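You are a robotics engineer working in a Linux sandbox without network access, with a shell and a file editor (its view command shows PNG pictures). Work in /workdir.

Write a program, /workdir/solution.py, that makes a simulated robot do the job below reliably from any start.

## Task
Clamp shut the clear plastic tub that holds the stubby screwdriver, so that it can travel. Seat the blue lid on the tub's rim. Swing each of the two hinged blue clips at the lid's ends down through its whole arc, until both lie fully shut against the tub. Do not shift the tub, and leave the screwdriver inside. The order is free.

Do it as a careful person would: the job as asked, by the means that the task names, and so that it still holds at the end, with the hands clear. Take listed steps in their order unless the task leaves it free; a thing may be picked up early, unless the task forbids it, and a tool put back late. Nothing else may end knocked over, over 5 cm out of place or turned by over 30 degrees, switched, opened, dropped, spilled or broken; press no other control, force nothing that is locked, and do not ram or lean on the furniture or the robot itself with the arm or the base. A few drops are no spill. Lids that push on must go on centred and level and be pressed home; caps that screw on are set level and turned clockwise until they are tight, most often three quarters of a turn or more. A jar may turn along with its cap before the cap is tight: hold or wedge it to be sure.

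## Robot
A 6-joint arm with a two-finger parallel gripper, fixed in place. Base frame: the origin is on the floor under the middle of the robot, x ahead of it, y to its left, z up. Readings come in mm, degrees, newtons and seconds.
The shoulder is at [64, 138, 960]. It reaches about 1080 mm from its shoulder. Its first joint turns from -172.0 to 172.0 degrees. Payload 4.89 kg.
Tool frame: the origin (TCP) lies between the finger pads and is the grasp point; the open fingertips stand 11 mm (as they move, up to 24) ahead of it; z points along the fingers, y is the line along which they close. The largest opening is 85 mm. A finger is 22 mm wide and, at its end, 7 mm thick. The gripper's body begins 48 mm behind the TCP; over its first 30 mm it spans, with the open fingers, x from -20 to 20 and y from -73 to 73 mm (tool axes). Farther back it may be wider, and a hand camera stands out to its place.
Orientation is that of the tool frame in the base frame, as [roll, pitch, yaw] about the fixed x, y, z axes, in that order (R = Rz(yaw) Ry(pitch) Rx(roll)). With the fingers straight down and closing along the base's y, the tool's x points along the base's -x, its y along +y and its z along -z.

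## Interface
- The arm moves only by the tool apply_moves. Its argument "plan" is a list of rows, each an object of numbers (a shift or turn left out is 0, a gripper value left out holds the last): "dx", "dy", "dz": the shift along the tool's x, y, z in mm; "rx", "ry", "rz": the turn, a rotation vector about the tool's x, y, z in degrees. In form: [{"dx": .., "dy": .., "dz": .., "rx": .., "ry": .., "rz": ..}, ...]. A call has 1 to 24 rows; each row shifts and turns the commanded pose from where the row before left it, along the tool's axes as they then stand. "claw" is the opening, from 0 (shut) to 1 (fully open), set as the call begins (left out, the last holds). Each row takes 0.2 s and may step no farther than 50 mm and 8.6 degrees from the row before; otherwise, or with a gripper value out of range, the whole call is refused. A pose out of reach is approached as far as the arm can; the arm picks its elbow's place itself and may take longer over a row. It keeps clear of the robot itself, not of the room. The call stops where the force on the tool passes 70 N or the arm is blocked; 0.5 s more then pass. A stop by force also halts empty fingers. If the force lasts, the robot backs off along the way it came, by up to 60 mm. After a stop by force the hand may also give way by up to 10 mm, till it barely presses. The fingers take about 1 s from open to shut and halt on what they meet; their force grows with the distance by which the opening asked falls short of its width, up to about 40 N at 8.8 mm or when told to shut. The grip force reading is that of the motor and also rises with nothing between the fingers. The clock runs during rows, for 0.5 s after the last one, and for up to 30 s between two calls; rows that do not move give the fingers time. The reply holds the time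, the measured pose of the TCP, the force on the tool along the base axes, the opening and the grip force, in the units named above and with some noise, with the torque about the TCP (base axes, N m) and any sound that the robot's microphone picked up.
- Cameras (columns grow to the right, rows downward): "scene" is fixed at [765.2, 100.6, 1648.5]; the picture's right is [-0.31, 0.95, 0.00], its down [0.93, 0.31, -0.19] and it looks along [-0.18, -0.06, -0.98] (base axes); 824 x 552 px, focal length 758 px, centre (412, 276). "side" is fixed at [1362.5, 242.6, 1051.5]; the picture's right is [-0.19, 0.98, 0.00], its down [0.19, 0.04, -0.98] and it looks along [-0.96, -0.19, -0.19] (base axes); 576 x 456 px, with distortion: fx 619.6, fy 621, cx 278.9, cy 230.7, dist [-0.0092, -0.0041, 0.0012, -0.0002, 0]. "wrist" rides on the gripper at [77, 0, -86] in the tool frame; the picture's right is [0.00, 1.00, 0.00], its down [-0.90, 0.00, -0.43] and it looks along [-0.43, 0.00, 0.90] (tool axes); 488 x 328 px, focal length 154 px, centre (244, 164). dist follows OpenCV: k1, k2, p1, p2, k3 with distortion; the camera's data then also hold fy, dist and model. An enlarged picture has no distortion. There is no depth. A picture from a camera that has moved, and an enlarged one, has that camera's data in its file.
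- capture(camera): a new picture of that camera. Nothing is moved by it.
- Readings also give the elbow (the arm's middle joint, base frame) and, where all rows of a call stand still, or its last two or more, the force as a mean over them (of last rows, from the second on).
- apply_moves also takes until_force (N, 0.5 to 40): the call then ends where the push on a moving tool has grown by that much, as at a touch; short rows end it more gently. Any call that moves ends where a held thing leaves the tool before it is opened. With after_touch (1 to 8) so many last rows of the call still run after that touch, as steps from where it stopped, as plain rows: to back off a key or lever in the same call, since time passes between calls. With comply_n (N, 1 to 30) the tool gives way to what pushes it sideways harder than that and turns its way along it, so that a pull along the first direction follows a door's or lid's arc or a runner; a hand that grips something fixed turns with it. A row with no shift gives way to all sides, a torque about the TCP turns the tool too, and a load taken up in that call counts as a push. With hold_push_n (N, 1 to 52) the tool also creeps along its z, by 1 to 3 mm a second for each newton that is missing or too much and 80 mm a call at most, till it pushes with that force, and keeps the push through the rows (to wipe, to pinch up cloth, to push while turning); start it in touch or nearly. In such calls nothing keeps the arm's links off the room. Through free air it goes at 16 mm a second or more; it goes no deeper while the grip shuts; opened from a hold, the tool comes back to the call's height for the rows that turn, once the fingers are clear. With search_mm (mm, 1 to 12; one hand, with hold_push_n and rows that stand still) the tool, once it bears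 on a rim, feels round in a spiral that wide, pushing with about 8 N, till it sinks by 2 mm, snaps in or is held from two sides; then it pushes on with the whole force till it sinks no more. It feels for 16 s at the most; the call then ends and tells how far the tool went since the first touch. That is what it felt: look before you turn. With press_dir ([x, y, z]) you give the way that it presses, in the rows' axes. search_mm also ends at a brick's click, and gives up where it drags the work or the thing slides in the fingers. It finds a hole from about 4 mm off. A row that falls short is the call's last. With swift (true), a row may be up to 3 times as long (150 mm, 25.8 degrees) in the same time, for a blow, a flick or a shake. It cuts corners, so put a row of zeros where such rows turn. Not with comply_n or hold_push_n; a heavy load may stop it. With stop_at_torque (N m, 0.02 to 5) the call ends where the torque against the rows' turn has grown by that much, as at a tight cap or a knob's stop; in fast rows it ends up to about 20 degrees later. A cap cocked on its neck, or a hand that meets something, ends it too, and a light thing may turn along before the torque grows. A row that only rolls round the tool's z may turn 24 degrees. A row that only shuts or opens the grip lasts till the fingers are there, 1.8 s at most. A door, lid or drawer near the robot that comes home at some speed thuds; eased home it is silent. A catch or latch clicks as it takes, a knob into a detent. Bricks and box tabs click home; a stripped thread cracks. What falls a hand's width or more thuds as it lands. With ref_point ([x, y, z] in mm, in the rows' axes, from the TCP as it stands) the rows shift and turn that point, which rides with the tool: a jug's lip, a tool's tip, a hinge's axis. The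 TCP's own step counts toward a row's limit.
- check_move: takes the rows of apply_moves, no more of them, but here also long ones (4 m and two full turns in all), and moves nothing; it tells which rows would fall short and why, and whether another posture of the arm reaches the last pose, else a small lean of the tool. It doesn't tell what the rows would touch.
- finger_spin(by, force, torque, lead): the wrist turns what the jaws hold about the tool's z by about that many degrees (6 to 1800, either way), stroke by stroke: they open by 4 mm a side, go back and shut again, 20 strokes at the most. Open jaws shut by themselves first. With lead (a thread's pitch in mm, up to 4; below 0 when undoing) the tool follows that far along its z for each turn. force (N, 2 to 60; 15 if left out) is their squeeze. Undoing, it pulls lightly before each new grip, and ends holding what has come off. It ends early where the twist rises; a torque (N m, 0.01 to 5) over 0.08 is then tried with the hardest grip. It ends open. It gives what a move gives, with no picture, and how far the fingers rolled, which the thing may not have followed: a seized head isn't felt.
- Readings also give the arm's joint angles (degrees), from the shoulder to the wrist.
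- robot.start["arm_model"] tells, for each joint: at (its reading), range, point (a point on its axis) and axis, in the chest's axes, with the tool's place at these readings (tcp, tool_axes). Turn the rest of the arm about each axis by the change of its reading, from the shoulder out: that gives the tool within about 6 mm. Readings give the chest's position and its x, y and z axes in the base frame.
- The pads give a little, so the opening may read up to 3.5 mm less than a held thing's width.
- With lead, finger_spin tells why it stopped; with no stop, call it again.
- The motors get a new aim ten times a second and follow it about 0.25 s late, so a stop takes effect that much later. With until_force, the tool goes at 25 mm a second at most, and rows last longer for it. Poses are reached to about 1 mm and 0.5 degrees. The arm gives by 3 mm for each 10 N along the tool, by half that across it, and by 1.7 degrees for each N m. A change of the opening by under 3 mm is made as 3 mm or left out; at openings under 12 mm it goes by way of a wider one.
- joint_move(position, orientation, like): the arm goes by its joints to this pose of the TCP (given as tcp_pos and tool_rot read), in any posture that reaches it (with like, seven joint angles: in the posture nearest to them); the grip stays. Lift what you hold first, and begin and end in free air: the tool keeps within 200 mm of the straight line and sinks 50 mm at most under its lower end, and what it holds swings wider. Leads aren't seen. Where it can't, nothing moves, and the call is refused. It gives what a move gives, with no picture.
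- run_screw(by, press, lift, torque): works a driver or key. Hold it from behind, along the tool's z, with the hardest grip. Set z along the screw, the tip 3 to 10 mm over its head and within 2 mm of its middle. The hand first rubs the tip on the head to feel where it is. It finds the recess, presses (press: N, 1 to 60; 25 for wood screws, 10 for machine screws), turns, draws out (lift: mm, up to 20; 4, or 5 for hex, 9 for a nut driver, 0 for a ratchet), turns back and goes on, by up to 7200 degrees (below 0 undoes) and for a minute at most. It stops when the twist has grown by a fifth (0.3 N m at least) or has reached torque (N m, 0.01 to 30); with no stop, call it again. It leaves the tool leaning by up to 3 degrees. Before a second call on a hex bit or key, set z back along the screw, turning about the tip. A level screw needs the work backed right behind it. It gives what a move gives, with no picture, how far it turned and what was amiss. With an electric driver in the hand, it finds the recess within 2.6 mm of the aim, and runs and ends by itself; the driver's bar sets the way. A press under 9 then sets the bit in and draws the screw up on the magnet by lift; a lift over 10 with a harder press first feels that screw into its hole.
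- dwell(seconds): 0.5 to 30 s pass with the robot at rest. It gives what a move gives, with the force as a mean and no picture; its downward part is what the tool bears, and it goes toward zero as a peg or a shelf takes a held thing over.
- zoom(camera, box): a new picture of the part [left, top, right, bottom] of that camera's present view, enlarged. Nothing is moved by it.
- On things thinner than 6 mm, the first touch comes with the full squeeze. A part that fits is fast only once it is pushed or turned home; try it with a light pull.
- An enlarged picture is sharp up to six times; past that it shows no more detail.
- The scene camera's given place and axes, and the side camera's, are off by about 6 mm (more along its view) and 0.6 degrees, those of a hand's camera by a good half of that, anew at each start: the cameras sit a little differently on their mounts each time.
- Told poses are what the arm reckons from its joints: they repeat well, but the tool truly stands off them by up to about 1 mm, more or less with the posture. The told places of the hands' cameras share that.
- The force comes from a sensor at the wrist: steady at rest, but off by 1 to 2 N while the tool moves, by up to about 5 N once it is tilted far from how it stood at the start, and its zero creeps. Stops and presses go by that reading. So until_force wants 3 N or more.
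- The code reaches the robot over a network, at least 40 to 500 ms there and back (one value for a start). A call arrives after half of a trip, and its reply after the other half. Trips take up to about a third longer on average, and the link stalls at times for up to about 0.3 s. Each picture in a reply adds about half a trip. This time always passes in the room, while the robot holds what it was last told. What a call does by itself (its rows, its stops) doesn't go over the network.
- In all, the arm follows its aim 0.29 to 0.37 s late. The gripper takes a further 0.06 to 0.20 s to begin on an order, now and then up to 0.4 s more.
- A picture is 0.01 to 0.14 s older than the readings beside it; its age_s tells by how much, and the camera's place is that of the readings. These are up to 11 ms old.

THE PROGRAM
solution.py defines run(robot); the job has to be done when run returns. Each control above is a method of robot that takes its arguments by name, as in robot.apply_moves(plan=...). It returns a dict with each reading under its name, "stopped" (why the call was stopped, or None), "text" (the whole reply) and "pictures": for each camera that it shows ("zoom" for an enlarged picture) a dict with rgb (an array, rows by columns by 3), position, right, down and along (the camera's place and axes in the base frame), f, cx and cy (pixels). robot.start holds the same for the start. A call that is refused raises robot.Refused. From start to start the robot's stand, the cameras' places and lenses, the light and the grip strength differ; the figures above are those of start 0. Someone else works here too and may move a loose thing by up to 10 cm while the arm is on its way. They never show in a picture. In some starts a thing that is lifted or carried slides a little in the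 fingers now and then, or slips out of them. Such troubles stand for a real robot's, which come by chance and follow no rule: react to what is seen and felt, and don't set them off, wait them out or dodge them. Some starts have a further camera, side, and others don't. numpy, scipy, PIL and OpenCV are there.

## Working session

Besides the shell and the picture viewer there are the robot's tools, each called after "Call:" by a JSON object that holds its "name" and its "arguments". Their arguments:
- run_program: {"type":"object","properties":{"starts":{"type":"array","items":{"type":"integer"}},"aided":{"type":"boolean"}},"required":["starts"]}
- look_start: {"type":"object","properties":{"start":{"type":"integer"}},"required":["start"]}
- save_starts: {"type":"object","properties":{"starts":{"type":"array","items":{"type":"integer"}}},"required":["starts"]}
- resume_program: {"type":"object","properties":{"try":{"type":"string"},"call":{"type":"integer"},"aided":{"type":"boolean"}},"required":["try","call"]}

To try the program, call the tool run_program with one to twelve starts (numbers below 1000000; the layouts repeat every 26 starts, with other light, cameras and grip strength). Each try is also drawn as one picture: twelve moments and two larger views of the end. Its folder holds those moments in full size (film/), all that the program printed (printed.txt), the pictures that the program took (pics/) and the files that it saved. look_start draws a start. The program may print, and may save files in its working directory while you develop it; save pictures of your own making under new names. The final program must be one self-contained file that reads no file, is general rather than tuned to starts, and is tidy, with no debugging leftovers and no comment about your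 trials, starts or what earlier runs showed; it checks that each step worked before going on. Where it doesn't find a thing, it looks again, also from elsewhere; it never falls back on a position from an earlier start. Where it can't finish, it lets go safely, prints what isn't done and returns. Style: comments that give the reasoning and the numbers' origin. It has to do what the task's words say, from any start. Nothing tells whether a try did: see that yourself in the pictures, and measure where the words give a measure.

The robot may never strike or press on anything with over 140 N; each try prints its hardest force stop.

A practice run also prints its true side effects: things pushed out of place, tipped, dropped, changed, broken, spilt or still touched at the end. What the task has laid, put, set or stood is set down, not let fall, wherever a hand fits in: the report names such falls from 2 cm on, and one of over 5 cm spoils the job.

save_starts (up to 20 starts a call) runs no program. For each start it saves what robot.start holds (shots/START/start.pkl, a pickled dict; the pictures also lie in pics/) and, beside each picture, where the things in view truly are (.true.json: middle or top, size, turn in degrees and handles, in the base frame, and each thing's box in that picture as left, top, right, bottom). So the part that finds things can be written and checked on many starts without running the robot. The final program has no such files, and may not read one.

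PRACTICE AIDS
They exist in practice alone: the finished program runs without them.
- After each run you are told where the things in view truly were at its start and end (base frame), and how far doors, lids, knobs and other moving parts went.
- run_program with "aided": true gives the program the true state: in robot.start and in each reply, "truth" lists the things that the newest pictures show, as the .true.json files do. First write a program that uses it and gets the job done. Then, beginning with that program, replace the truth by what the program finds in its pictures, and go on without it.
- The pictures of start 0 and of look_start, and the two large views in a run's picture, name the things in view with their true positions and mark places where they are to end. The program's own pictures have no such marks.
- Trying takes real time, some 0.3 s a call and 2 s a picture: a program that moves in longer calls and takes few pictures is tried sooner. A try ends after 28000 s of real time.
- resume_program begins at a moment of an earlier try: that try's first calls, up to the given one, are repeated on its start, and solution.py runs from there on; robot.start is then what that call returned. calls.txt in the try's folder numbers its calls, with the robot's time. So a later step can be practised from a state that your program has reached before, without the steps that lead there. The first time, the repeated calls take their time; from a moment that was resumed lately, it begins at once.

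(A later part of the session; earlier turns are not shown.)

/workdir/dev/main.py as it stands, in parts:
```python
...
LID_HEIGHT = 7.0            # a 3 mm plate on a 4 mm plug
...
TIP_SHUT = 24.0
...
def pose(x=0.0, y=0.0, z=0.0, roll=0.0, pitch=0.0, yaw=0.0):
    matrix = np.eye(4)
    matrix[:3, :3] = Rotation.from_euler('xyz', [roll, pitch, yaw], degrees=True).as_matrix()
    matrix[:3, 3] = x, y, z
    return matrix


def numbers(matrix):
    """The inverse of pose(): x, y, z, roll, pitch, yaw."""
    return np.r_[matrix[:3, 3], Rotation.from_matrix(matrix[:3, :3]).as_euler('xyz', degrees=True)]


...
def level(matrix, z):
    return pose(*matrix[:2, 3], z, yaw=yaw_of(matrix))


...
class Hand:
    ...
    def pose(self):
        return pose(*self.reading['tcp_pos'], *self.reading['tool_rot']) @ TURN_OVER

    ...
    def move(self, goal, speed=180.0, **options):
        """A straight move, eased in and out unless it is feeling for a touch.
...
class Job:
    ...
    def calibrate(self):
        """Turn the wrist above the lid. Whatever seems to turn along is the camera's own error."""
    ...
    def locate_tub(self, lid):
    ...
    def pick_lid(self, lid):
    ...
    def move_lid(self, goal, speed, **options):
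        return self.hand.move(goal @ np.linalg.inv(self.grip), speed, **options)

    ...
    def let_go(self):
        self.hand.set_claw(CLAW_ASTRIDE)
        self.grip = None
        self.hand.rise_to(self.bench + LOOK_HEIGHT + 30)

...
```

Call:
{"name": "run_program", "arguments": {"starts": [28,29,31,32,33,34,35,36]}}

```text
start 28: the program ran to its end; ended at 158 s after 93 calls; force stops 0; side effects: none; picture: runs/018_start28/film.png
truly, at the start (base frame, mm): spares tub middle [770.0, 300.0, 790.0], turned -90.0 degrees; right lid clip middle [740.0, -45.0, 767.0], turned to 99.9 degrees (shut 0.0, open 100.0); left lid clip middle [740.0, 145.0, 767.0], turned to 99.9 degrees (shut 0.0, open 100.0)
truly, at the end (base frame, mm): spares tub middle [768.0, 300.0, 790.0], turned -91.0 degrees; right lid clip middle [767.0, 216.0, 812.0], turned to 0.1 degrees (shut 0.0, open 100.0); left lid clip middle [771.0, 386.0, 812.0], turned to 0.2 degrees (shut 0.0, open 100.0); tub lid middle [769.0, 301.0, 819.0], turned -91.0 degrees; stubby screwdriver middle [768.0, 300.0, 778.0], turned -91.0 degrees; usb supply plug middle [980.0, 260.0, 783.0], turned -90.0 degrees; cell checker middle [1025.0, 375.0, 770.0], turned -78.0 degrees; servo tester mains plug middle [1035.0, 510.0, 785.0], turned -90.0 degrees; servo tester mains cord middle [994.0, 549.0, 770.0]; bench scale tare button middle [916.0, 616.0, 779.0], slid to -0.0 (shut 0.0, open 2.0); fireproof charging mat middle [1125.0, 395.0, 762.0], turned -90.0 degrees; third motor middle [928.0, -56.0, 834.0], turned to 0.0 degrees (shut 0.0, open 360.0)
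truly, parts that move: right lid clip turns from 0 (shut) to 100 (open) degrees: 99.9 at the start, 0.1 to 100 on the way, 0.1 at the end; left lid clip turns from 0 (shut) to 100 (open) degrees: 99.9 at the start, 0.2 to 100 on the way, 0.2 at the end; third motor turns from 0 (shut) to 360 (open) degrees: 0 at the start, 0 to 0 on the way, 0 at the end; bench scale tare button slides from 0 (shut) to 2 (open) mm: -0 at the start, -0 to -0 on the way, -0 at the end; top drawer unit drawer slides from 0 (shut) to 455 (open) mm: 0 at the start, 0 to 0 on the way, 0 at the end
FORCED DROP at 0.36
Setback: forced drop
Setback: the lid had fallen on the tub
The lid is seated and both clips are shut.

start 29: the program ran to its end; ended at 197 s after 111 calls; force stops 0; side effects: none; picture: runs/018_start29/film.png
truly, at the start (base frame, mm): spares tub middle [770.0, 250.0, 790.0], turned -90.0 degrees; right lid clip middle [740.0, -95.0, 767.0], turned to 99.9 degrees (shut 0.0, open 100.0); left lid clip middle [740.0, 95.0, 767.0], turned to 99.9 degrees (shut 0.0, open 100.0)
truly, at the end (base frame, mm): spares tub middle [770.0, 250.0, 790.0], turned -90.0 degrees; right lid clip middle [770.0, 164.0, 812.0], turned to 0.1 degrees (shut 0.0, open 100.0); left lid clip middle [771.0, 334.0, 812.0], turned to 0.2 degrees (shut 0.0, open 100.0); tub lid middle [771.0, 249.0, 819.0], turned -90.0 degrees; stubby screwdriver middle [770.0, 250.0, 778.0], turned -90.0 degrees; usb supply plug middle [980.0, 210.0, 783.0], turned -90.0 degrees; cell checker middle [1025.0, 325.0, 770.0], turned -78.0 degrees; servo tester mains plug middle [1035.0, 460.0, 785.0], turned -90.0 degrees; servo tester mains cord middle [994.0, 499.0, 770.0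]; third propeller nut middle [928.0, -105.0, 869.0], turned -90.0 degrees; fireproof charging mat middle [1125.0, 345.0, 762.0], turned -90.0 degrees; third motor middle [928.0, -105.0, 834.0], turned to 0.0 degrees (shut 0.0, open 360.0)
truly, parts that move: right lid clip turns from 0 (shut) to 100 (open) degrees: 99.9 at the start, 0.1 to 100 on the way, 0.1 at the end; left lid clip turns from 0 (shut) to 100 (open) degrees: 99.9 at the start, 0.2 to 100 on the way, 0.2 at the end; third motor turns from 0 (shut) to 360 (open) degrees: 0 at the start, 0 to 0 on the way, 0 at the end; notebook cover turns from 0 (shut) to 180 (open) degrees: -0 at the start, -0 to -0 on the way, -0 at the end; top drawer unit drawer slides from 0 (shut) to 455 (open) mm: 0 at the start, 0 to 0 on the way, 0 at the end
FORCED DROP at 0.45
Setback: forced drop
Setback: the lid had fallen on the tub
Setback: stopped in row 8: the held thing left the tool; the commanded pose is now the measured one
The lid is seated and both clips are shut.

start 31: the program ran to its end; ended at 168 s after 95 calls; force stops 0; side effects: none; picture: runs/018_start31/film.png
truly, at the start (base frame, mm): spares tub middle [770.0, 300.0, 790.0], turned -90.0 degrees; right lid clip middle [740.0, -45.0, 767.0], turned to 99.9 degrees (shut 0.0, open 100.0); left lid clip middle [740.0, 145.0, 767.0], turned to 99.9 degrees (shut 0.0, open 100.0); tub lid middle [740.0, 50.0, 763.0], turned -90.0 degrees; third propeller nut middle [928.0, -55.0, 869.0], turned -90.0 degrees; third motor middle [928.0, -55.0, 834.0], turned to 0.0 degrees (shut 0.0, open 360.0)
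truly, at the end (base frame, mm): spares tub middle [770.0, 300.0, 790.0], turned -90.0 degrees; right lid clip middle [771.0, 215.0, 812.0], turned to 0.1 degrees (shut 0.0, open 100.0); left lid clip middle [771.0, 385.0, 812.0], turned to 0.2 degrees (shut 0.0, open 100.0); tub lid middle [771.0, 300.0, 819.0], turned -90.0 degrees; stubby screwdriver middle [770.0, 300.0, 778.0], turned -90.0 degrees; usb supply plug middle [980.0, 260.0, 783.0], turned -90.0 degrees; cell checker middle [1025.0, 375.0, 770.0], turned -78.0 degrees; servo tester mains plug middle [1035.0, 510.0, 785.0], turned -90.0 degrees; servo tester mains cord middle [994.0, 549.0, 770.0]; third propeller nut middle [928.0, -55.0, 869.0], turned -90.0 degrees; fireproof charging mat middle [1125.0, 395.0, 762.0], turned -90.0 degrees; third motor middle [928.0, -55.0, 834.0], turned to 0.0 degrees (shut 0.0, open 360.0)
truly, parts that move: right lid clip turns from 0 (shut) to 100 (open) degrees: 99.9 at the start, 0.1 to 100 on the way, 0.1 at the end; left lid clip turns from 0 (shut) to 100 (open) degrees: 99.9 at the start, 0.2 to 100 on the way, 0.2 at the end; third motor turns from 0 (shut) to 360 (open) degrees: 0 at the start, 0 to 0 on the way, 0 at the end; notebook cover turns from 0 (shut) to 180 (open) degrees: -0 at the start, -0 to -0 on the way, -0 at the end; top drawer unit drawer slides from 0 (shut) to 455 (open) mm: 0 at the start, 0 to 0 on the way, 0 at the end; fourth motor turns from 0 (shut) to 360 (open) degrees: 0 at the start, 0 to 0 on the way, 0 at the end; servo tester knob turns from 0 (shut) to 180 (open) degrees: 90 at the start, 90 to 90 on the way, 90 at the end
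FORCED DROP at 0.56
Setback: forced drop
Setback: the lid had fallen on the tub
The lid is seated and both clips are shut.

start 32: the program ran to its end; ended at 204 s after 95 calls; force stops 0; side effects: none; picture: runs/018_start32/film.png
truly, at the start (base frame, mm): spares tub middle [770.0, 250.0, 790.0], turned -90.0 degrees; right lid clip middle [740.0, -95.0, 767.0], turned to 99.9 degrees (shut 0.0, open 100.0); left lid clip middle [740.0, 95.0, 767.0], turned to 99.9 degrees (shut 0.0, open 100.0); stubby screwdriver middle [770.0, 250.0, 778.0], turned -90.0 degrees; tub lid middle [740.0, 0.0, 763.0], turned -90.0 degrees
truly, at the end (base frame, mm): spares tub middle [770.0, 250.0, 790.0], turned -90.0 degrees; right lid clip middle [771.0, 164.0, 812.0], turned to 0.1 degrees (shut 0.0, open 100.0); left lid clip middle [770.0, 335.0, 812.0], turned to 0.2 degrees (shut 0.0, open 100.0); tub lid middle [770.0, 250.0, 819.0], turned -90.0 degrees; stubby screwdriver middle [770.0, 250.0, 778.0], turned -90.0 degrees; usb supply plug middle [980.0, 210.0, 783.0], turned -90.0 degrees; cell checker middle [1025.0, 325.0, 770.0], turned -78.0 degrees; servo tester mains plug middle [1035.0, 460.0, 785.0], turned -90.0 degrees; servo tester mains cord middle [994.0, 499.0, 770.0]; bench scale tare button middle [916.0, 566.0, 779.0], slid to -0.0 (shut 0.0, open 2.0); third propeller nut middle [928.0, -105.0, 869.0], turned -90.0 degrees; fireproof charging mat middle [1125.0, 345.0, 762.0], turned -90.0 degrees; third motor middle [928.0, -105.0, 834.0], turned to 0.0 degrees (shut 0.0, open 360.0)
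truly, parts that move: right lid clip turns from 0 (shut) to 100 (open) degrees: 99.9 at the start, 0.1 to 100 on the way, 0.1 at the end; left lid clip turns from 0 (shut) to 100 (open) degrees: 99.9 at the start, 0.2 to 100 on the way, 0.2 at the end; third motor turns from 0 (shut) to 360 (open) degrees: 0 at the start, 0 to 0 on the way, 0 at the end; bench scale tare button slides from 0 (shut) to 2 (open) mm: -0 at the start, -0 to -0 on the way, -0 at the end; notebook cover turns from 0 (shut) to 180 (open) degrees: -0 at the start, -0 to -0 on the way, -0 at the end; fourth motor turns from 0 (shut) to 360 (open) degrees: 0 at the start, 0 to 0 on the way, 0 at the end; top drawer unit drawer slides from 0 (shut) to 455 (open) mm: 0 at the start, 0 to 0 on the way, 0 at the end
FORCED DROP at 0.65
Setback: forced drop
Setback: the lid had fallen on the tub
The lid is seated and both clips are shut.

start 33: the program ran to its end; ended at 173 s after 93 calls; force stops 0; side effects: none; picture: runs/018_start33/film.png
truly, at the start (base frame, mm): spares tub middle [770.0, 350.0, 790.0], turned -90.0 degrees; right lid clip middle [740.0, 5.0, 767.0], turned to 99.9 degrees (shut 0.0, open 100.0); left lid clip middle [740.0, 195.0, 767.0], turned to 99.9 degrees (shut 0.0, open 100.0)
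truly, at the end (base frame, mm): spares tub middle [770.0, 350.0, 790.0], turned -90.0 degrees; right lid clip middle [771.0, 265.0, 812.0], turned to 0.1 degrees (shut 0.0, open 100.0); left lid clip middle [770.0, 435.0, 812.0], turned to 0.2 degrees (shut 0.0, open 100.0); tub lid middle [771.0, 350.0, 819.0], turned -90.0 degrees; stubby screwdriver middle [770.0, 350.0, 778.0], turned -90.0 degrees; usb supply plug middle [980.0, 310.0, 783.0], turned -90.0 degrees; cell checker middle [1025.0, 425.0, 770.0], turned -78.0 degrees; servo tester mains plug middle [1035.0, 560.0, 785.0], turned -90.0 degrees; servo tester mains cord middle [994.0, 599.0, 770.0]; third propeller nut middle [928.0, -6.0, 869.0], turned -90.0 degrees; fireproof charging mat middle [1125.0, 445.0, 762.0], turned -90.0 degrees; third motor middle [928.0, -6.0, 834.0], turned to 0.0 degrees (shut 0.0, open 360.0)
truly, parts that move: right lid clip turns from 0 (shut) to 100 (open) degrees: 99.9 at the start, 0.1 to 99.9 on the way, 0.1 at the end; left lid clip turns from 0 (shut) to 100 (open) degrees: 99.9 at the start, 0.2 to 100 on the way, 0.2 at the end; third motor turns from 0 (shut) to 360 (open) degrees: 0 at the start, 0 to 0 on the way, 0 at the end; bench scale tare button slides from 0 (shut) to 2 (open) mm: -0 at the start, -0 to -0 on the way, -0 at the end; notebook cover turns from 0 (shut) to 180 (open) degrees: -0 at the start, -0 to -0 on the way, -0 at the end; fourth motor turns from 0 (shut) to 360 (open) degrees: 0 at the start, 0 to 0 on the way, 0 at the end; top drawer unit drawer slides from 0 (shut) to 455 (open) mm: 0 at the start, 0 to 0 on the way, 0 at the end; servo tester knob turns from 0 (shut) to 180 (open) degrees: 90 at the start, 90 to 90 on the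 way, 90 at the end
FORCED DROP at 0.91
Setback: forced drop
Setback: the lid had fallen on the tub
The lid is seated and both clips are shut.

start 34: the program ran to its end; ended at 203 s after 113 calls; force stops 0; side effects: none; picture: runs/018_start34/film.png
truly, at the start (base frame, mm): spares tub middle [770.0, 300.0, 790.0], turned -90.0 degrees; right lid clip middle [740.0, -45.0, 767.0], turned to 99.9 degrees (shut 0.0, open 100.0); left lid clip middle [740.0, 145.0, 767.0], turned to 99.9 degrees (shut 0.0, open 100.0); tub lid middle [740.0, 50.0, 763.0], turned -90.0 degrees; stubby screwdriver middle [770.0, 300.0, 778.0], turned -90.0 degrees
truly, at the end (base frame, mm): spares tub middle [769.0, 299.0, 790.0], turned -90.0 degrees; right lid clip middle [770.0, 214.0, 812.0], turned to 0.1 degrees (shut 0.0, open 100.0); left lid clip middle [770.0, 384.0, 812.0], turned to 0.2 degrees (shut 0.0, open 100.0); tub lid middle [770.0, 299.0, 819.0], turned -90.0 degrees; stubby screwdriver middle [769.0, 299.0, 778.0], turned -90.0 degrees; usb supply plug middle [980.0, 260.0, 783.0], turned -90.0 degrees; cell checker middle [1025.0, 375.0, 770.0], turned -78.0 degrees; servo tester mains plug middle [1035.0, 510.0, 785.0], turned -90.0 degrees; servo tester mains cord middle [994.0, 549.0, 770.0]; bench scale tare button middle [916.0, 616.0, 779.0], slid to -0.0 (shut 0.0, open 2.0); third propeller nut middle [928.0, -55.0, 869.0], turned -90.0 degrees; fireproof charging mat middle [1125.0, 395.0, 762.0], turned -90.0 degrees; third motor middle [928.0, -55.0, 834.0], turned to 0.0 degrees (shut 0.0, open 360.0)
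truly, parts that move: right lid clip turns from 0 (shut) to 100 (open) degrees: 99.9 at the start, 0.1 to 100 on the way, 0.1 at the end; left lid clip turns from 0 (shut) to 100 (open) degrees: 99.9 at the start, 0.2 to 100 on the way, 0.2 at the end; third motor turns from 0 (shut) to 360 (open) degrees: 0 at the start, 0 to 0 on the way, 0 at the end; bench scale tare button slides from 0 (shut) to 2 (open) mm: -0 at the start, -0 to -0 on the way, -0 at the end; notebook cover turns from 0 (shut) to 180 (open) degrees: -0 at the start, -0 to -0 on the way, -0 at the end; top drawer unit drawer slides from 0 (shut) to 455 (open) mm: 0 at the start, 0 to 0 on the way, 0 at the end; servo tester knob turns from 0 (shut) to 180 (open) degrees: 90 at the start, 90 to 90 on the way, 90 at the end; servo tester switch turns from -22 (shut) to 22 (open) degrees: -22 at the start, -22 to -22 on the way, -22 at the end
FORCED DROP at 0.72
Setback: forced drop
Setback: the lid had fallen on the tub
Setback: stopped in row 7: the held thing left the tool; the commanded pose is now the measured one
The lid is seated and both clips are shut.

start 35: the program ran to its end; ended at 186 s after 95 calls; force stops 0; side effects: none; picture: runs/018_start35/film.png
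truly, at the start (base frame, mm): spares tub middle [770.0, 250.0, 790.0], turned -90.0 degrees; right lid clip middle [740.0, -95.0, 767.0], turned to 99.9 degrees (shut 0.0, open 100.0); left lid clip middle [740.0, 95.0, 767.0], turned to 99.9 degrees (shut 0.0, open 100.0); stubby screwdriver middle [770.0, 250.0, 778.0], turned -90.0 degrees; tub lid middle [740.0, 0.0, 763.0], turned -90.0 degrees
truly, at the end (base frame, mm): spares tub middle [771.0, 250.0, 790.0], turned -90.0 degrees; right lid clip middle [771.0, 165.0, 812.0], turned to 0.1 degrees (shut 0.0, open 100.0); left lid clip middle [772.0, 335.0, 812.0], turned to 0.2 degrees (shut 0.0, open 100.0); tub lid middle [771.0, 250.0, 819.0], turned -90.0 degrees; stubby screwdriver middle [771.0, 250.0, 778.0], turned -90.0 degrees; usb supply plug middle [980.0, 210.0, 783.0], turned -90.0 degrees; cell checker middle [1025.0, 325.0, 770.0], turned -78.0 degrees; servo tester mains plug middle [1035.0, 460.0, 785.0], turned -90.0 degrees; servo tester mains cord middle [994.0, 499.0, 770.0]; third propeller nut middle [928.0, -105.0, 869.0], turned -90.0 degrees; fireproof charging mat middle [1125.0, 345.0, 762.0], turned -90.0 degrees; third motor middle [928.0, -105.0, 834.0], turned to 0.0 degrees (shut 0.0, open 360.0)
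truly, parts that move: right lid clip turns from 0 (shut) to 100 (open) degrees: 99.9 at the start, 0.1 to 100 on the way, 0.1 at the end; left lid clip turns from 0 (shut) to 100 (open) degrees: 99.9 at the start, 0.2 to 100 on the way, 0.2 at the end; third motor turns from 0 (shut) to 360 (open) degrees: 0 at the start, 0 to 0 on the way, 0 at the end; notebook cover turns from 0 (shut) to 180 (open) degrees: -0 at the start, -0 to -0 on the way, -0 at the end; top drawer unit drawer slides from 0 (shut) to 455 (open) mm: 0 at the start, 0 to 0 on the way, 0 at the end; fourth motor turns from 0 (shut) to 360 (open) degrees: 0 at the start, 0 to 0 on the way, 0 at the end; servo tester knob turns from 0 (shut) to 180 (open) degrees: 90 at the start, 90 to 90 on the way, 90 at the end
FORCED DROP at 0.75
Setback: forced drop
Setback: the lid had fallen on the tub
The lid is seated and both clips are shut.

start 36: the program ran to its end; ended at 213 s after 113 calls; force stops 0; side effects: none; picture: runs/018_start36/film.png
truly, at the start (base frame, mm): spares tub middle [770.0, 350.0, 790.0], turned -90.0 degrees; right lid clip middle [740.0, 5.0, 767.0], turned to 99.9 degrees (shut 0.0, open 100.0); left lid clip middle [740.0, 195.0, 767.0], turned to 99.9 degrees (shut 0.0, open 100.0)
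truly, at the end (base frame, mm): spares tub middle [770.0, 350.0, 790.0], turned -90.0 degrees; right lid clip middle [771.0, 265.0, 812.0], turned to 0.1 degrees (shut 0.0, open 100.0); left lid clip middle [772.0, 435.0, 812.0], turned to 0.2 degrees (shut 0.0, open 100.0); tub lid middle [771.0, 350.0, 819.0], turned -90.0 degrees; stubby screwdriver middle [770.0, 350.0, 778.0], turned -90.0 degrees; usb supply plug middle [980.0, 310.0, 783.0], turned -90.0 degrees; cell checker middle [1025.0, 425.0, 770.0], turned -78.0 degrees; servo tester mains plug middle [1035.0, 560.0, 785.0], turned -90.0 degrees; servo tester mains cord middle [994.0, 599.0, 770.0]; fireproof charging mat middle [1125.0, 445.0, 762.0], turned -90.0 degrees; third propeller nut middle [928.0, -6.0, 869.0], turned -90.0 degrees; third motor middle [928.0, -6.0, 834.0], turned to 0.0 degrees (shut 0.0, open 360.0)
truly, parts that move: right lid clip turns from 0 (shut) to 100 (open) degrees: 99.9 at the start, 0.1 to 100 on the way, 0.1 at the end; left lid clip turns from 0 (shut) to 100 (open) degrees: 99.9 at the start, 0.2 to 100 on the way, 0.2 at the end; third motor turns from 0 (shut) to 360 (open) degrees: 0 at the start, 0 to 0 on the way, 0 at the end; notebook cover turns from 0 (shut) to 180 (open) degrees: -0 at the start, -0 to -0 on the way, -0 at the end; top drawer unit drawer slides from 0 (shut) to 455 (open) mm: 0 at the start, 0 to 0 on the way, 0 at the end; fourth motor turns from 0 (shut) to 360 (open) degrees: 0 at the start, 0 to 0 on the way, 0 at the end; servo tester knob turns from 0 (shut) to 180 (open) degrees: 90 at the start, 90 to 90 on the way, 90 at the end
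FORCED DROP at 0.66
Setback: forced drop
Setback: the lid had fallen on the tub
Setback: stopped in row 10: the held thing left the tool; the commanded pose is now the measured one
The lid is seated and both clips are shut.
```

```bash
cd /workdir; cat > dev/stale.py <<'EOF'


# ---- development only: make the first measurements stale, as if someone had moved the things
def _stale():
    state = {}
    def rng(self):
        return state.setdefault('rng', np.random.default_rng(int(abs(self.robot.start['tcp_pos'][0] * 10 + self.robot.start['tcp_pos'][1] * 1000))))
    def shove(self, what):
        r, a, t = rng(self).uniform(15, 100), rng(self).uniform(0, 2 * np.pi), rng(self).uniform(-10, 10)
        print(f'STALE {what} by {r * np.cos(a):.0f} {r * np.sin(a):.0f} yaw {t:.0f}')
        return pose(r * np.cos(a), r * np.sin(a), yaw=t)
    pick, seat = Job.pick_lid, Job.seat_lid
    def pick2(self, lid):
        if 'lid' not in state:
            state['lid'] = 1
            lid = lid @ shove(self, 'lid')
        return pick(self, lid)
    def seat2(self):
        if 'tub' not in state:
            state['tub'] = 1
            self.tub = self.tub @ shove(self, 'tub')
            self.overview.paleness[:] = 0
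        return seat(self)
    Job.pick_lid, Job.seat_lid = pick2, seat2
_stale()
EOF
cat dev/main.py dev/stale.py dev/dbg.py > solution.py
```

```text
(no output)
```

Call:
{"name": "run_program", "arguments": {"starts": [37,38,39,40,41,42]}}

```text
start 37: the program ran to its end; ended at 272 s after 161 calls; force stops 0; side effects: none; picture: runs/019_start37/film.png
truly, at the start (base frame, mm): spares tub middle [770.0, 300.0, 790.0], turned -90.0 degrees; right lid clip middle [740.0, -45.0, 767.0], turned to 99.9 degrees (shut 0.0, open 100.0); left lid clip middle [740.0, 145.0, 767.0], turned to 99.9 degrees (shut 0.0, open 100.0); stubby screwdriver middle [770.0, 300.0, 778.0], turned -90.0 degrees; tub lid middle [740.0, 50.0, 763.0], turned -90.0 degrees
truly, at the end (base frame, mm): spares tub middle [770.0, 299.0, 790.0], turned -91.0 degrees; right lid clip middle [770.0, 214.0, 812.0], turned to 0.1 degrees (shut 0.0, open 100.0); left lid clip middle [772.0, 384.0, 812.0], turned to 0.2 degrees (shut 0.0, open 100.0); tub lid middle [771.0, 299.0, 819.0], turned -91.0 degrees; stubby screwdriver middle [770.0, 299.0, 778.0], turned -91.0 degrees; usb supply plug middle [980.0, 260.0, 783.0], turned -90.0 degrees; cell checker middle [1025.0, 375.0, 770.0], turned -78.0 degrees; servo tester mains plug middle [1035.0, 510.0, 785.0], turned -90.0 degrees; servo tester mains cord middle [994.0, 549.0, 770.0]; third propeller nut middle [928.0, -56.0, 869.0], turned -90.0 degrees; fireproof charging mat middle [1125.0, 395.0, 762.0], turned -90.0 degrees; third motor middle [928.0, -56.0, 834.0], turned to 0.0 degrees (shut 0.0, open 360.0)
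truly, parts that move: right lid clip turns from 0 (shut) to 100 (open) degrees: 99.9 at the start, 0.1 to 100 on the way, 0.1 at the end; left lid clip turns from 0 (shut) to 100 (open) degrees: 99.9 at the start, 0.2 to 100 on the way, 0.2 at the end; third motor turns from 0 (shut) to 360 (open) degrees: 0 at the start, 0 to 0 on the way, 0 at the end; notebook cover turns from 0 (shut) to 180 (open) degrees: -0 at the start, -0 to -0 on the way, -0 at the end; fourth motor turns from 0 (shut) to 360 (open) degrees: 0 at the start, 0 to 0 on the way, 0 at the end; top drawer unit drawer slides from 0 (shut) to 455 (open) mm: 0 at the start, 0 to 0 on the way, 0 at the end
STALE lid by 39 47 yaw 9
Setback: the lid is not where it was expected
STALE tub by 70 -19 yaw -1
Setback: the plug does not go into the tub
Setback: stopped in row 9: the held thing left the tool; the commanded pose is now the measured one
Setback: stopped in row 6: the held thing left the tool; the commanded pose is now the measured one
The lid is seated and both clips are shut.

start 38: the program ran to its end; ended at 201 s after 131 calls; force stops 0; side effects: none; picture: runs/019_start38/film.png
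truly, at the start (base frame, mm): spares tub middle [770.0, 250.0, 790.0], turned -90.0 degrees; right lid clip middle [740.0, -95.0, 767.0], turned to 99.9 degrees (shut 0.0, open 100.0); left lid clip middle [740.0, 95.0, 767.0], turned to 99.9 degrees (shut 0.0, open 100.0); tub lid middle [740.0, 0.0, 763.0], turned -90.0 degrees; third propeller nut middle [928.0, -106.0, 869.0], turned -90.0 degrees; third motor middle [928.0, -106.0, 834.0], turned to 0.0 degrees (shut 0.0, open 360.0)
truly, at the end (base frame, mm): spares tub middle [771.0, 249.0, 790.0], turned -90.0 degrees; right lid clip middle [772.0, 164.0, 812.0], turned to 0.1 degrees (shut 0.0, open 100.0); left lid clip middle [772.0, 334.0, 812.0], turned to 0.2 degrees (shut 0.0, open 100.0); tub lid middle [772.0, 249.0, 819.0], turned -90.0 degrees; stubby screwdriver middle [771.0, 249.0, 778.0], turned -90.0 degrees; usb supply plug middle [980.0, 210.0, 783.0], turned -90.0 degrees; cell checker middle [1025.0, 325.0, 770.0], turned -78.0 degrees; servo tester mains plug middle [1035.0, 460.0, 785.0], turned -90.0 degrees; servo tester mains cord middle [994.0, 499.0, 770.0]; third propeller nut middle [928.0, -106.0, 869.0], turned -90.0 degrees; fireproof charging mat middle [1125.0, 345.0, 762.0], turned -90.0 degrees; third motor middle [928.0, -106.0, 834.0], turned to 0.0 degrees (shut 0.0, open 360.0)
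truly, parts that move: right lid clip turns from 0 (shut) to 100 (open) degrees: 99.9 at the start, 0.1 to 100 on the way, 0.1 at the end; left lid clip turns from 0 (shut) to 100 (open) degrees: 99.9 at the start, 0.2 to 100 on the way, 0.2 at the end; third motor turns from 0 (shut) to 360 (open) degrees: 0 at the start, 0 to 0 on the way, 0 at the end; fourth motor turns from 0 (shut) to 360 (open) degrees: 0 at the start, 0 to 0 on the way, 0 at the end; top drawer unit drawer slides from 0 (shut) to 455 (open) mm: 0 at the start, 0 to 0 on the way, 0 at the end; notebook cover turns from 0 (shut) to 180 (open) degrees: -0 at the start, -0 to -0 on the way, -0 at the end
STALE lid by -21 -40 yaw 2
Setback: the lid is not where it was expected
STALE tub by 57 45 yaw 2
Setback: the plug does not go into the tub
The lid is seated and both clips are shut.

start 39: the program ran to its end; ended at 240 s after 135 calls; force stops 0; side effects: none; picture: runs/019_start39/film.png
truly, at the start (base frame, mm): spares tub middle [770.0, 350.0, 790.0], turned -90.0 degrees; right lid clip middle [740.0, 5.0, 767.0], turned to 99.9 degrees (shut 0.0, open 100.0); left lid clip middle [740.0, 195.0, 767.0], turned to 99.9 degrees (shut 0.0, open 100.0)
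truly, at the end (base frame, mm): spares tub middle [770.0, 349.0, 790.0], turned -90.0 degrees; right lid clip middle [771.0, 264.0, 812.0], turned to 0.1 degrees (shut 0.0, open 100.0); left lid clip middle [771.0, 434.0, 812.0], turned to 0.2 degrees (shut 0.0, open 100.0); tub lid middle [771.0, 349.0, 819.0], turned -90.0 degrees; stubby screwdriver middle [770.0, 349.0, 778.0], turned -90.0 degrees; usb supply plug middle [980.0, 310.0, 783.0], turned -90.0 degrees; cell checker middle [1025.0, 425.0, 770.0], turned -78.0 degrees; servo tester mains plug middle [1035.0, 560.0, 785.0], turned -90.0 degrees; servo tester mains cord middle [994.0, 599.0, 770.0]; bench scale tare button middle [916.0, 666.0, 779.0], slid to -0.0 (shut 0.0, open 2.0); third propeller nut middle [928.0, -6.0, 869.0], turned -90.0 degrees; fireproof charging mat middle [1125.0, 445.0, 762.0], turned -90.0 degrees; third motor middle [928.0, -6.0, 834.0], turned to 0.0 degrees (shut 0.0, open 360.0)
truly, parts that move: right lid clip turns from 0 (shut) to 100 (open) degrees: 99.9 at the start, 0.1 to 100 on the way, 0.1 at the end; left lid clip turns from 0 (shut) to 100 (open) degrees: 99.9 at the start, 0.2 to 100 on the way, 0.2 at the end; third motor turns from 0 (shut) to 360 (open) degrees: 0 at the start, 0 to 0 on the way, 0 at the end; bench scale tare button slides from 0 (shut) to 2 (open) mm: -0 at the start, -0 to -0 on the way, -0 at the end; notebook cover turns from 0 (shut) to 180 (open) degrees: -0 at the start, -0 to -0 on the way, -0 at the end; top drawer unit drawer slides from 0 (shut) to 455 (open) mm: 0 at the start, 0 to 0 on the way, 0 at the end; servo tester knob turns from 0 (shut) to 180 (open) degrees: 90 at the start, 90 to 90 on the way, 90 at the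 end
STALE lid by 16 69 yaw -6
Setback: the lid is not where it was expected
STALE tub by 40 -51 yaw 5
Setback: the plug does not go into the tub
The lid is seated and both clips are shut.

start 40: the program ran to its end; ended at 215 s after 127 calls; force stops 0; side effects: none; picture: runs/019_start40/film.png
truly, at the start (base frame, mm): spares tub middle [770.0, 300.0, 790.0], turned -90.0 degrees; right lid clip middle [740.0, -45.0, 767.0], turned to 99.9 degrees (shut 0.0, open 100.0); left lid clip middle [740.0, 145.0, 767.0], turned to 99.9 degrees (shut 0.0, open 100.0); tub lid middle [740.0, 50.0, 763.0], turned -90.0 degrees
truly, at the end (base frame, mm): spares tub middle [772.0, 299.0, 790.0], turned -91.0 degrees; right lid clip middle [771.0, 214.0, 812.0], turned to 0.1 degrees (shut 0.0, open 100.0); left lid clip middle [773.0, 384.0, 812.0], turned to 0.2 degrees (shut 0.0, open 100.0); tub lid middle [772.0, 299.0, 819.0], turned -91.0 degrees; stubby screwdriver middle [772.0, 299.0, 778.0], turned -91.0 degrees; usb supply plug middle [980.0, 260.0, 783.0], turned -90.0 degrees; cell checker middle [1025.0, 375.0, 770.0], turned -78.0 degrees; servo tester mains plug middle [1035.0, 510.0, 785.0], turned -90.0 degrees; servo tester mains cord middle [994.0, 549.0, 770.0]; third propeller nut middle [928.0, -56.0, 869.0], turned -90.0 degrees; fireproof charging mat middle [1125.0, 395.0, 762.0], turned -90.0 degrees; third motor middle [928.0, -56.0, 834.0], turned to 0.0 degrees (shut 0.0, open 360.0)
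truly, parts that move: right lid clip turns from 0 (shut) to 100 (open) degrees: 99.9 at the start, 0.1 to 100 on the way, 0.1 at the end; left lid clip turns from 0 (shut) to 100 (open) degrees: 99.9 at the start, 0.2 to 100 on the way, 0.2 at the end; third motor turns from 0 (shut) to 360 (open) degrees: 0 at the start, 0 to 0 on the way, 0 at the end; notebook cover turns from 0 (shut) to 180 (open) degrees: -0 at the start, -0 to -0 on the way, -0 at the end; top drawer unit drawer slides from 0 (shut) to 455 (open) mm: 0 at the start, 0 to 0 on the way, 0 at the end
STALE lid by -15 22 yaw -8
Setback: the lid is not where it was expected
STALE tub by -11 37 yaw -4
Setback: the plug does not go into the tub
The lid is seated and both clips are shut.

start 41: the program ran to its end; ended at 191 s after 127 calls; force stops 0; side effects: none; picture: runs/019_start41/film.png
truly, at the start (base frame, mm): spares tub middle [770.0, 250.0, 790.0], turned -90.0 degrees; right lid clip middle [740.0, -95.0, 767.0], turned to 99.9 degrees (shut 0.0, open 100.0); left lid clip middle [740.0, 95.0, 767.0], turned to 99.9 degrees (shut 0.0, open 100.0); stubby screwdriver middle [770.0, 250.0, 778.0], turned -90.0 degrees; tub lid middle [740.0, 0.0, 763.0], turned -90.0 degrees
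truly, at the end (base frame, mm): spares tub middle [770.0, 250.0, 790.0], turned -90.0 degrees; right lid clip middle [771.0, 165.0, 812.0], turned to 0.1 degrees (shut 0.0, open 100.0); left lid clip middle [771.0, 335.0, 812.0], turned to 0.2 degrees (shut 0.0, open 100.0); tub lid middle [771.0, 250.0, 819.0], turned -90.0 degrees; stubby screwdriver middle [770.0, 250.0, 778.0], turned -90.0 degrees; usb supply plug middle [980.0, 210.0, 783.0], turned -90.0 degrees; cell checker middle [1025.0, 325.0, 770.0], turned -78.0 degrees; servo tester mains plug middle [1035.0, 460.0, 785.0], turned -90.0 degrees; servo tester mains cord middle [994.0, 499.0, 770.0]; third propeller nut middle [928.0, -105.0, 869.0], turned -90.0 degrees; fireproof charging mat middle [1125.0, 345.0, 762.0], turned -90.0 degrees; third motor middle [928.0, -105.0, 834.0], turned to 0.0 degrees (shut 0.0, open 360.0)
truly, parts that move: right lid clip turns from 0 (shut) to 100 (open) degrees: 99.9 at the start, 0.1 to 100 on the way, 0.1 at the end; left lid clip turns from 0 (shut) to 100 (open) degrees: 99.9 at the start, 0.2 to 100 on the way, 0.2 at the end; third motor turns from 0 (shut) to 360 (open) degrees: 0 at the start, 0 to 0 on the way, 0 at the end; fourth motor turns from 0 (shut) to 360 (open) degrees: 0 at the start, 0 to 0 on the way, 0 at the end; top drawer unit drawer slides from 0 (shut) to 455 (open) mm: 0 at the start, 0 to 0 on the way, 0 at the end; notebook cover turns from 0 (shut) to 180 (open) degrees: -0 at the start, -0 to -0 on the way, -0 at the end
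STALE lid by -34 2 yaw 5
Setback: the lid is not where it was expected
STALE tub by -66 -9 yaw 7
Setback: the plug does not go into the tub
The lid is seated and both clips are shut.

start 42: the program ran to its end; ended at 244 s after 164 calls; force stops 0; side effects: none; picture: runs/019_start42/film.png
truly, at the start (base frame, mm): spares tub middle [770.0, 350.0, 790.0], turned -90.0 degrees; right lid clip middle [740.0, 5.0, 767.0], turned to 99.9 degrees (shut 0.0, open 100.0); left lid clip middle [740.0, 195.0, 767.0], turned to 99.9 degrees (shut 0.0, open 100.0)
truly, at the end (base frame, mm): spares tub middle [770.0, 345.0, 790.0], turned -89.0 degrees; right lid clip middle [772.0, 260.0, 812.0], turned to 0.1 degrees (shut 0.0, open 100.0); left lid clip middle [770.0, 430.0, 812.0], turned to 0.2 degrees (shut 0.0, open 100.0); tub lid middle [771.0, 345.0, 819.0], turned -89.0 degrees; stubby screwdriver middle [770.0, 345.0, 778.0], turned -89.0 degrees; usb supply plug middle [980.0, 310.0, 783.0], turned -90.0 degrees; cell checker middle [1025.0, 425.0, 770.0], turned -78.0 degrees; servo tester mains plug middle [1035.0, 560.0, 785.0], turned -90.0 degrees; servo tester mains cord middle [994.0, 599.0, 770.0]; third propeller nut middle [928.0, -6.0, 869.0], turned -90.0 degrees; fireproof charging mat middle [1125.0, 445.0, 762.0], turned -90.0 degrees; third motor middle [928.0, -6.0, 834.0], turned to 0.0 degrees (shut 0.0, open 360.0)
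truly, parts that move: right lid clip turns from 0 (shut) to 100 (open) degrees: 99.9 at the start, 0.1 to 100 on the way, 0.1 at the end; left lid clip turns from 0 (shut) to 100 (open) degrees: 99.9 at the start, 0.2 to 100 on the way, 0.2 at the end; third motor turns from 0 (shut) to 360 (open) degrees: 0 at the start, 0 to 0 on the way, 0 at the end; notebook cover turns from 0 (shut) to 180 (open) degrees: -0 at the start, -0 to -0 on the way, -0 at the end; fourth motor turns from 0 (shut) to 360 (open) degrees: 0 at the start, 0 to 0 on the way, 0 at the end; top drawer unit drawer slides from 0 (shut) to 455 (open) mm: 0 at the start, 0 to 0 on the way, 0 at the end
STALE lid by -47 19 yaw 9
Setback: the lid is not where it was expected
STALE tub by -32 -7 yaw 6
Setback: the plug does not go into the tub
Setback: stopped in row 19: the held thing left the tool; the commanded pose is now the measured one
Setback: the lid had fallen on the tub
The lid is seated and both clips are shut.
```

```bash
cd /workdir; cat > dev/shuffle.py <<'EOF'


# ---- development only: rearrange lid and tub with the arm, then do the job from scratch
_real_run = run
def run(robot):
    rng = np.random.default_rng(int(abs(robot.start['tcp_pos'][0] * 10 + robot.start['tcp_pos'][1] * 1000)))
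    job = Job(robot)
    lid = job.calibrate()
    job.tub = tub = job.locate_tub(lid)
    try:
        job.pick_lid(lid)
        place = pose(rng.uniform(-10, 50), rng.uniform(-90, -10)) @ level(job.hand.pose @ job.grip, job.bench + LID_HEIGHT) @ pose(yaw=rng.uniform(-45, 85))
        job.move_lid(pose(z=15) @ job.hand.pose @ job.grip, 50)
        job.move_lid(pose(z=15) @ place, 100)
        job.move_lid(pose(z=-5) @ place, 15, until_force=4)
    except Setback as e:
        print('shuffle:', e)
    job.let_go()
    # push the tub's long side, off centre, away from the robot
    along = rng.choice([-1, 1]) * rng.uniform(25, 60)
    x, y = tub[:2, 3]
    z = job.bench + 20 + TIP_SHUT
    job.hand.move(pose(x - 70, y + along, z + 110, yaw=-90), claw=0.0)
    job.hand.move(pose(x - 70, y + along, z, yaw=-90), 80)
    job.hand.move(pose(x - 50 + rng.uniform(20, 50), y + along, z, yaw=-90), 30)
    job.hand.move(pose(x - 90, y + along, z, yaw=-90), 80)
    job.hand.move(pose(x - 90, y + along, z + 150, yaw=-90), claw=1.0)
    job.hand.move(job.home)
    start = dict(job.hand.reading)
    start['pictures'] = {'scene': robot.capture(camera='scene')['pictures']['scene'], 'wrist': robot.capture(camera='wrist')['pictures']['wrist']}
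    class Proxy:
        def __getattr__(self, n): return getattr(robot, n)
    proxy = Proxy(); proxy.start = start
    locate = Job.locate_tub
    def told(self, lid):
        t = locate(self, lid); print('lid', numbers(lid)[[0, 1, 5]].round(), 'tub', numbers(t)[[0, 1, 5]].round()); return t
    Job.locate_tub = told
    _real_run(proxy)
EOF
cat dev/main.py dev/shuffle.py dev/dbg.py > solution.py
```

```text
(no output)
```

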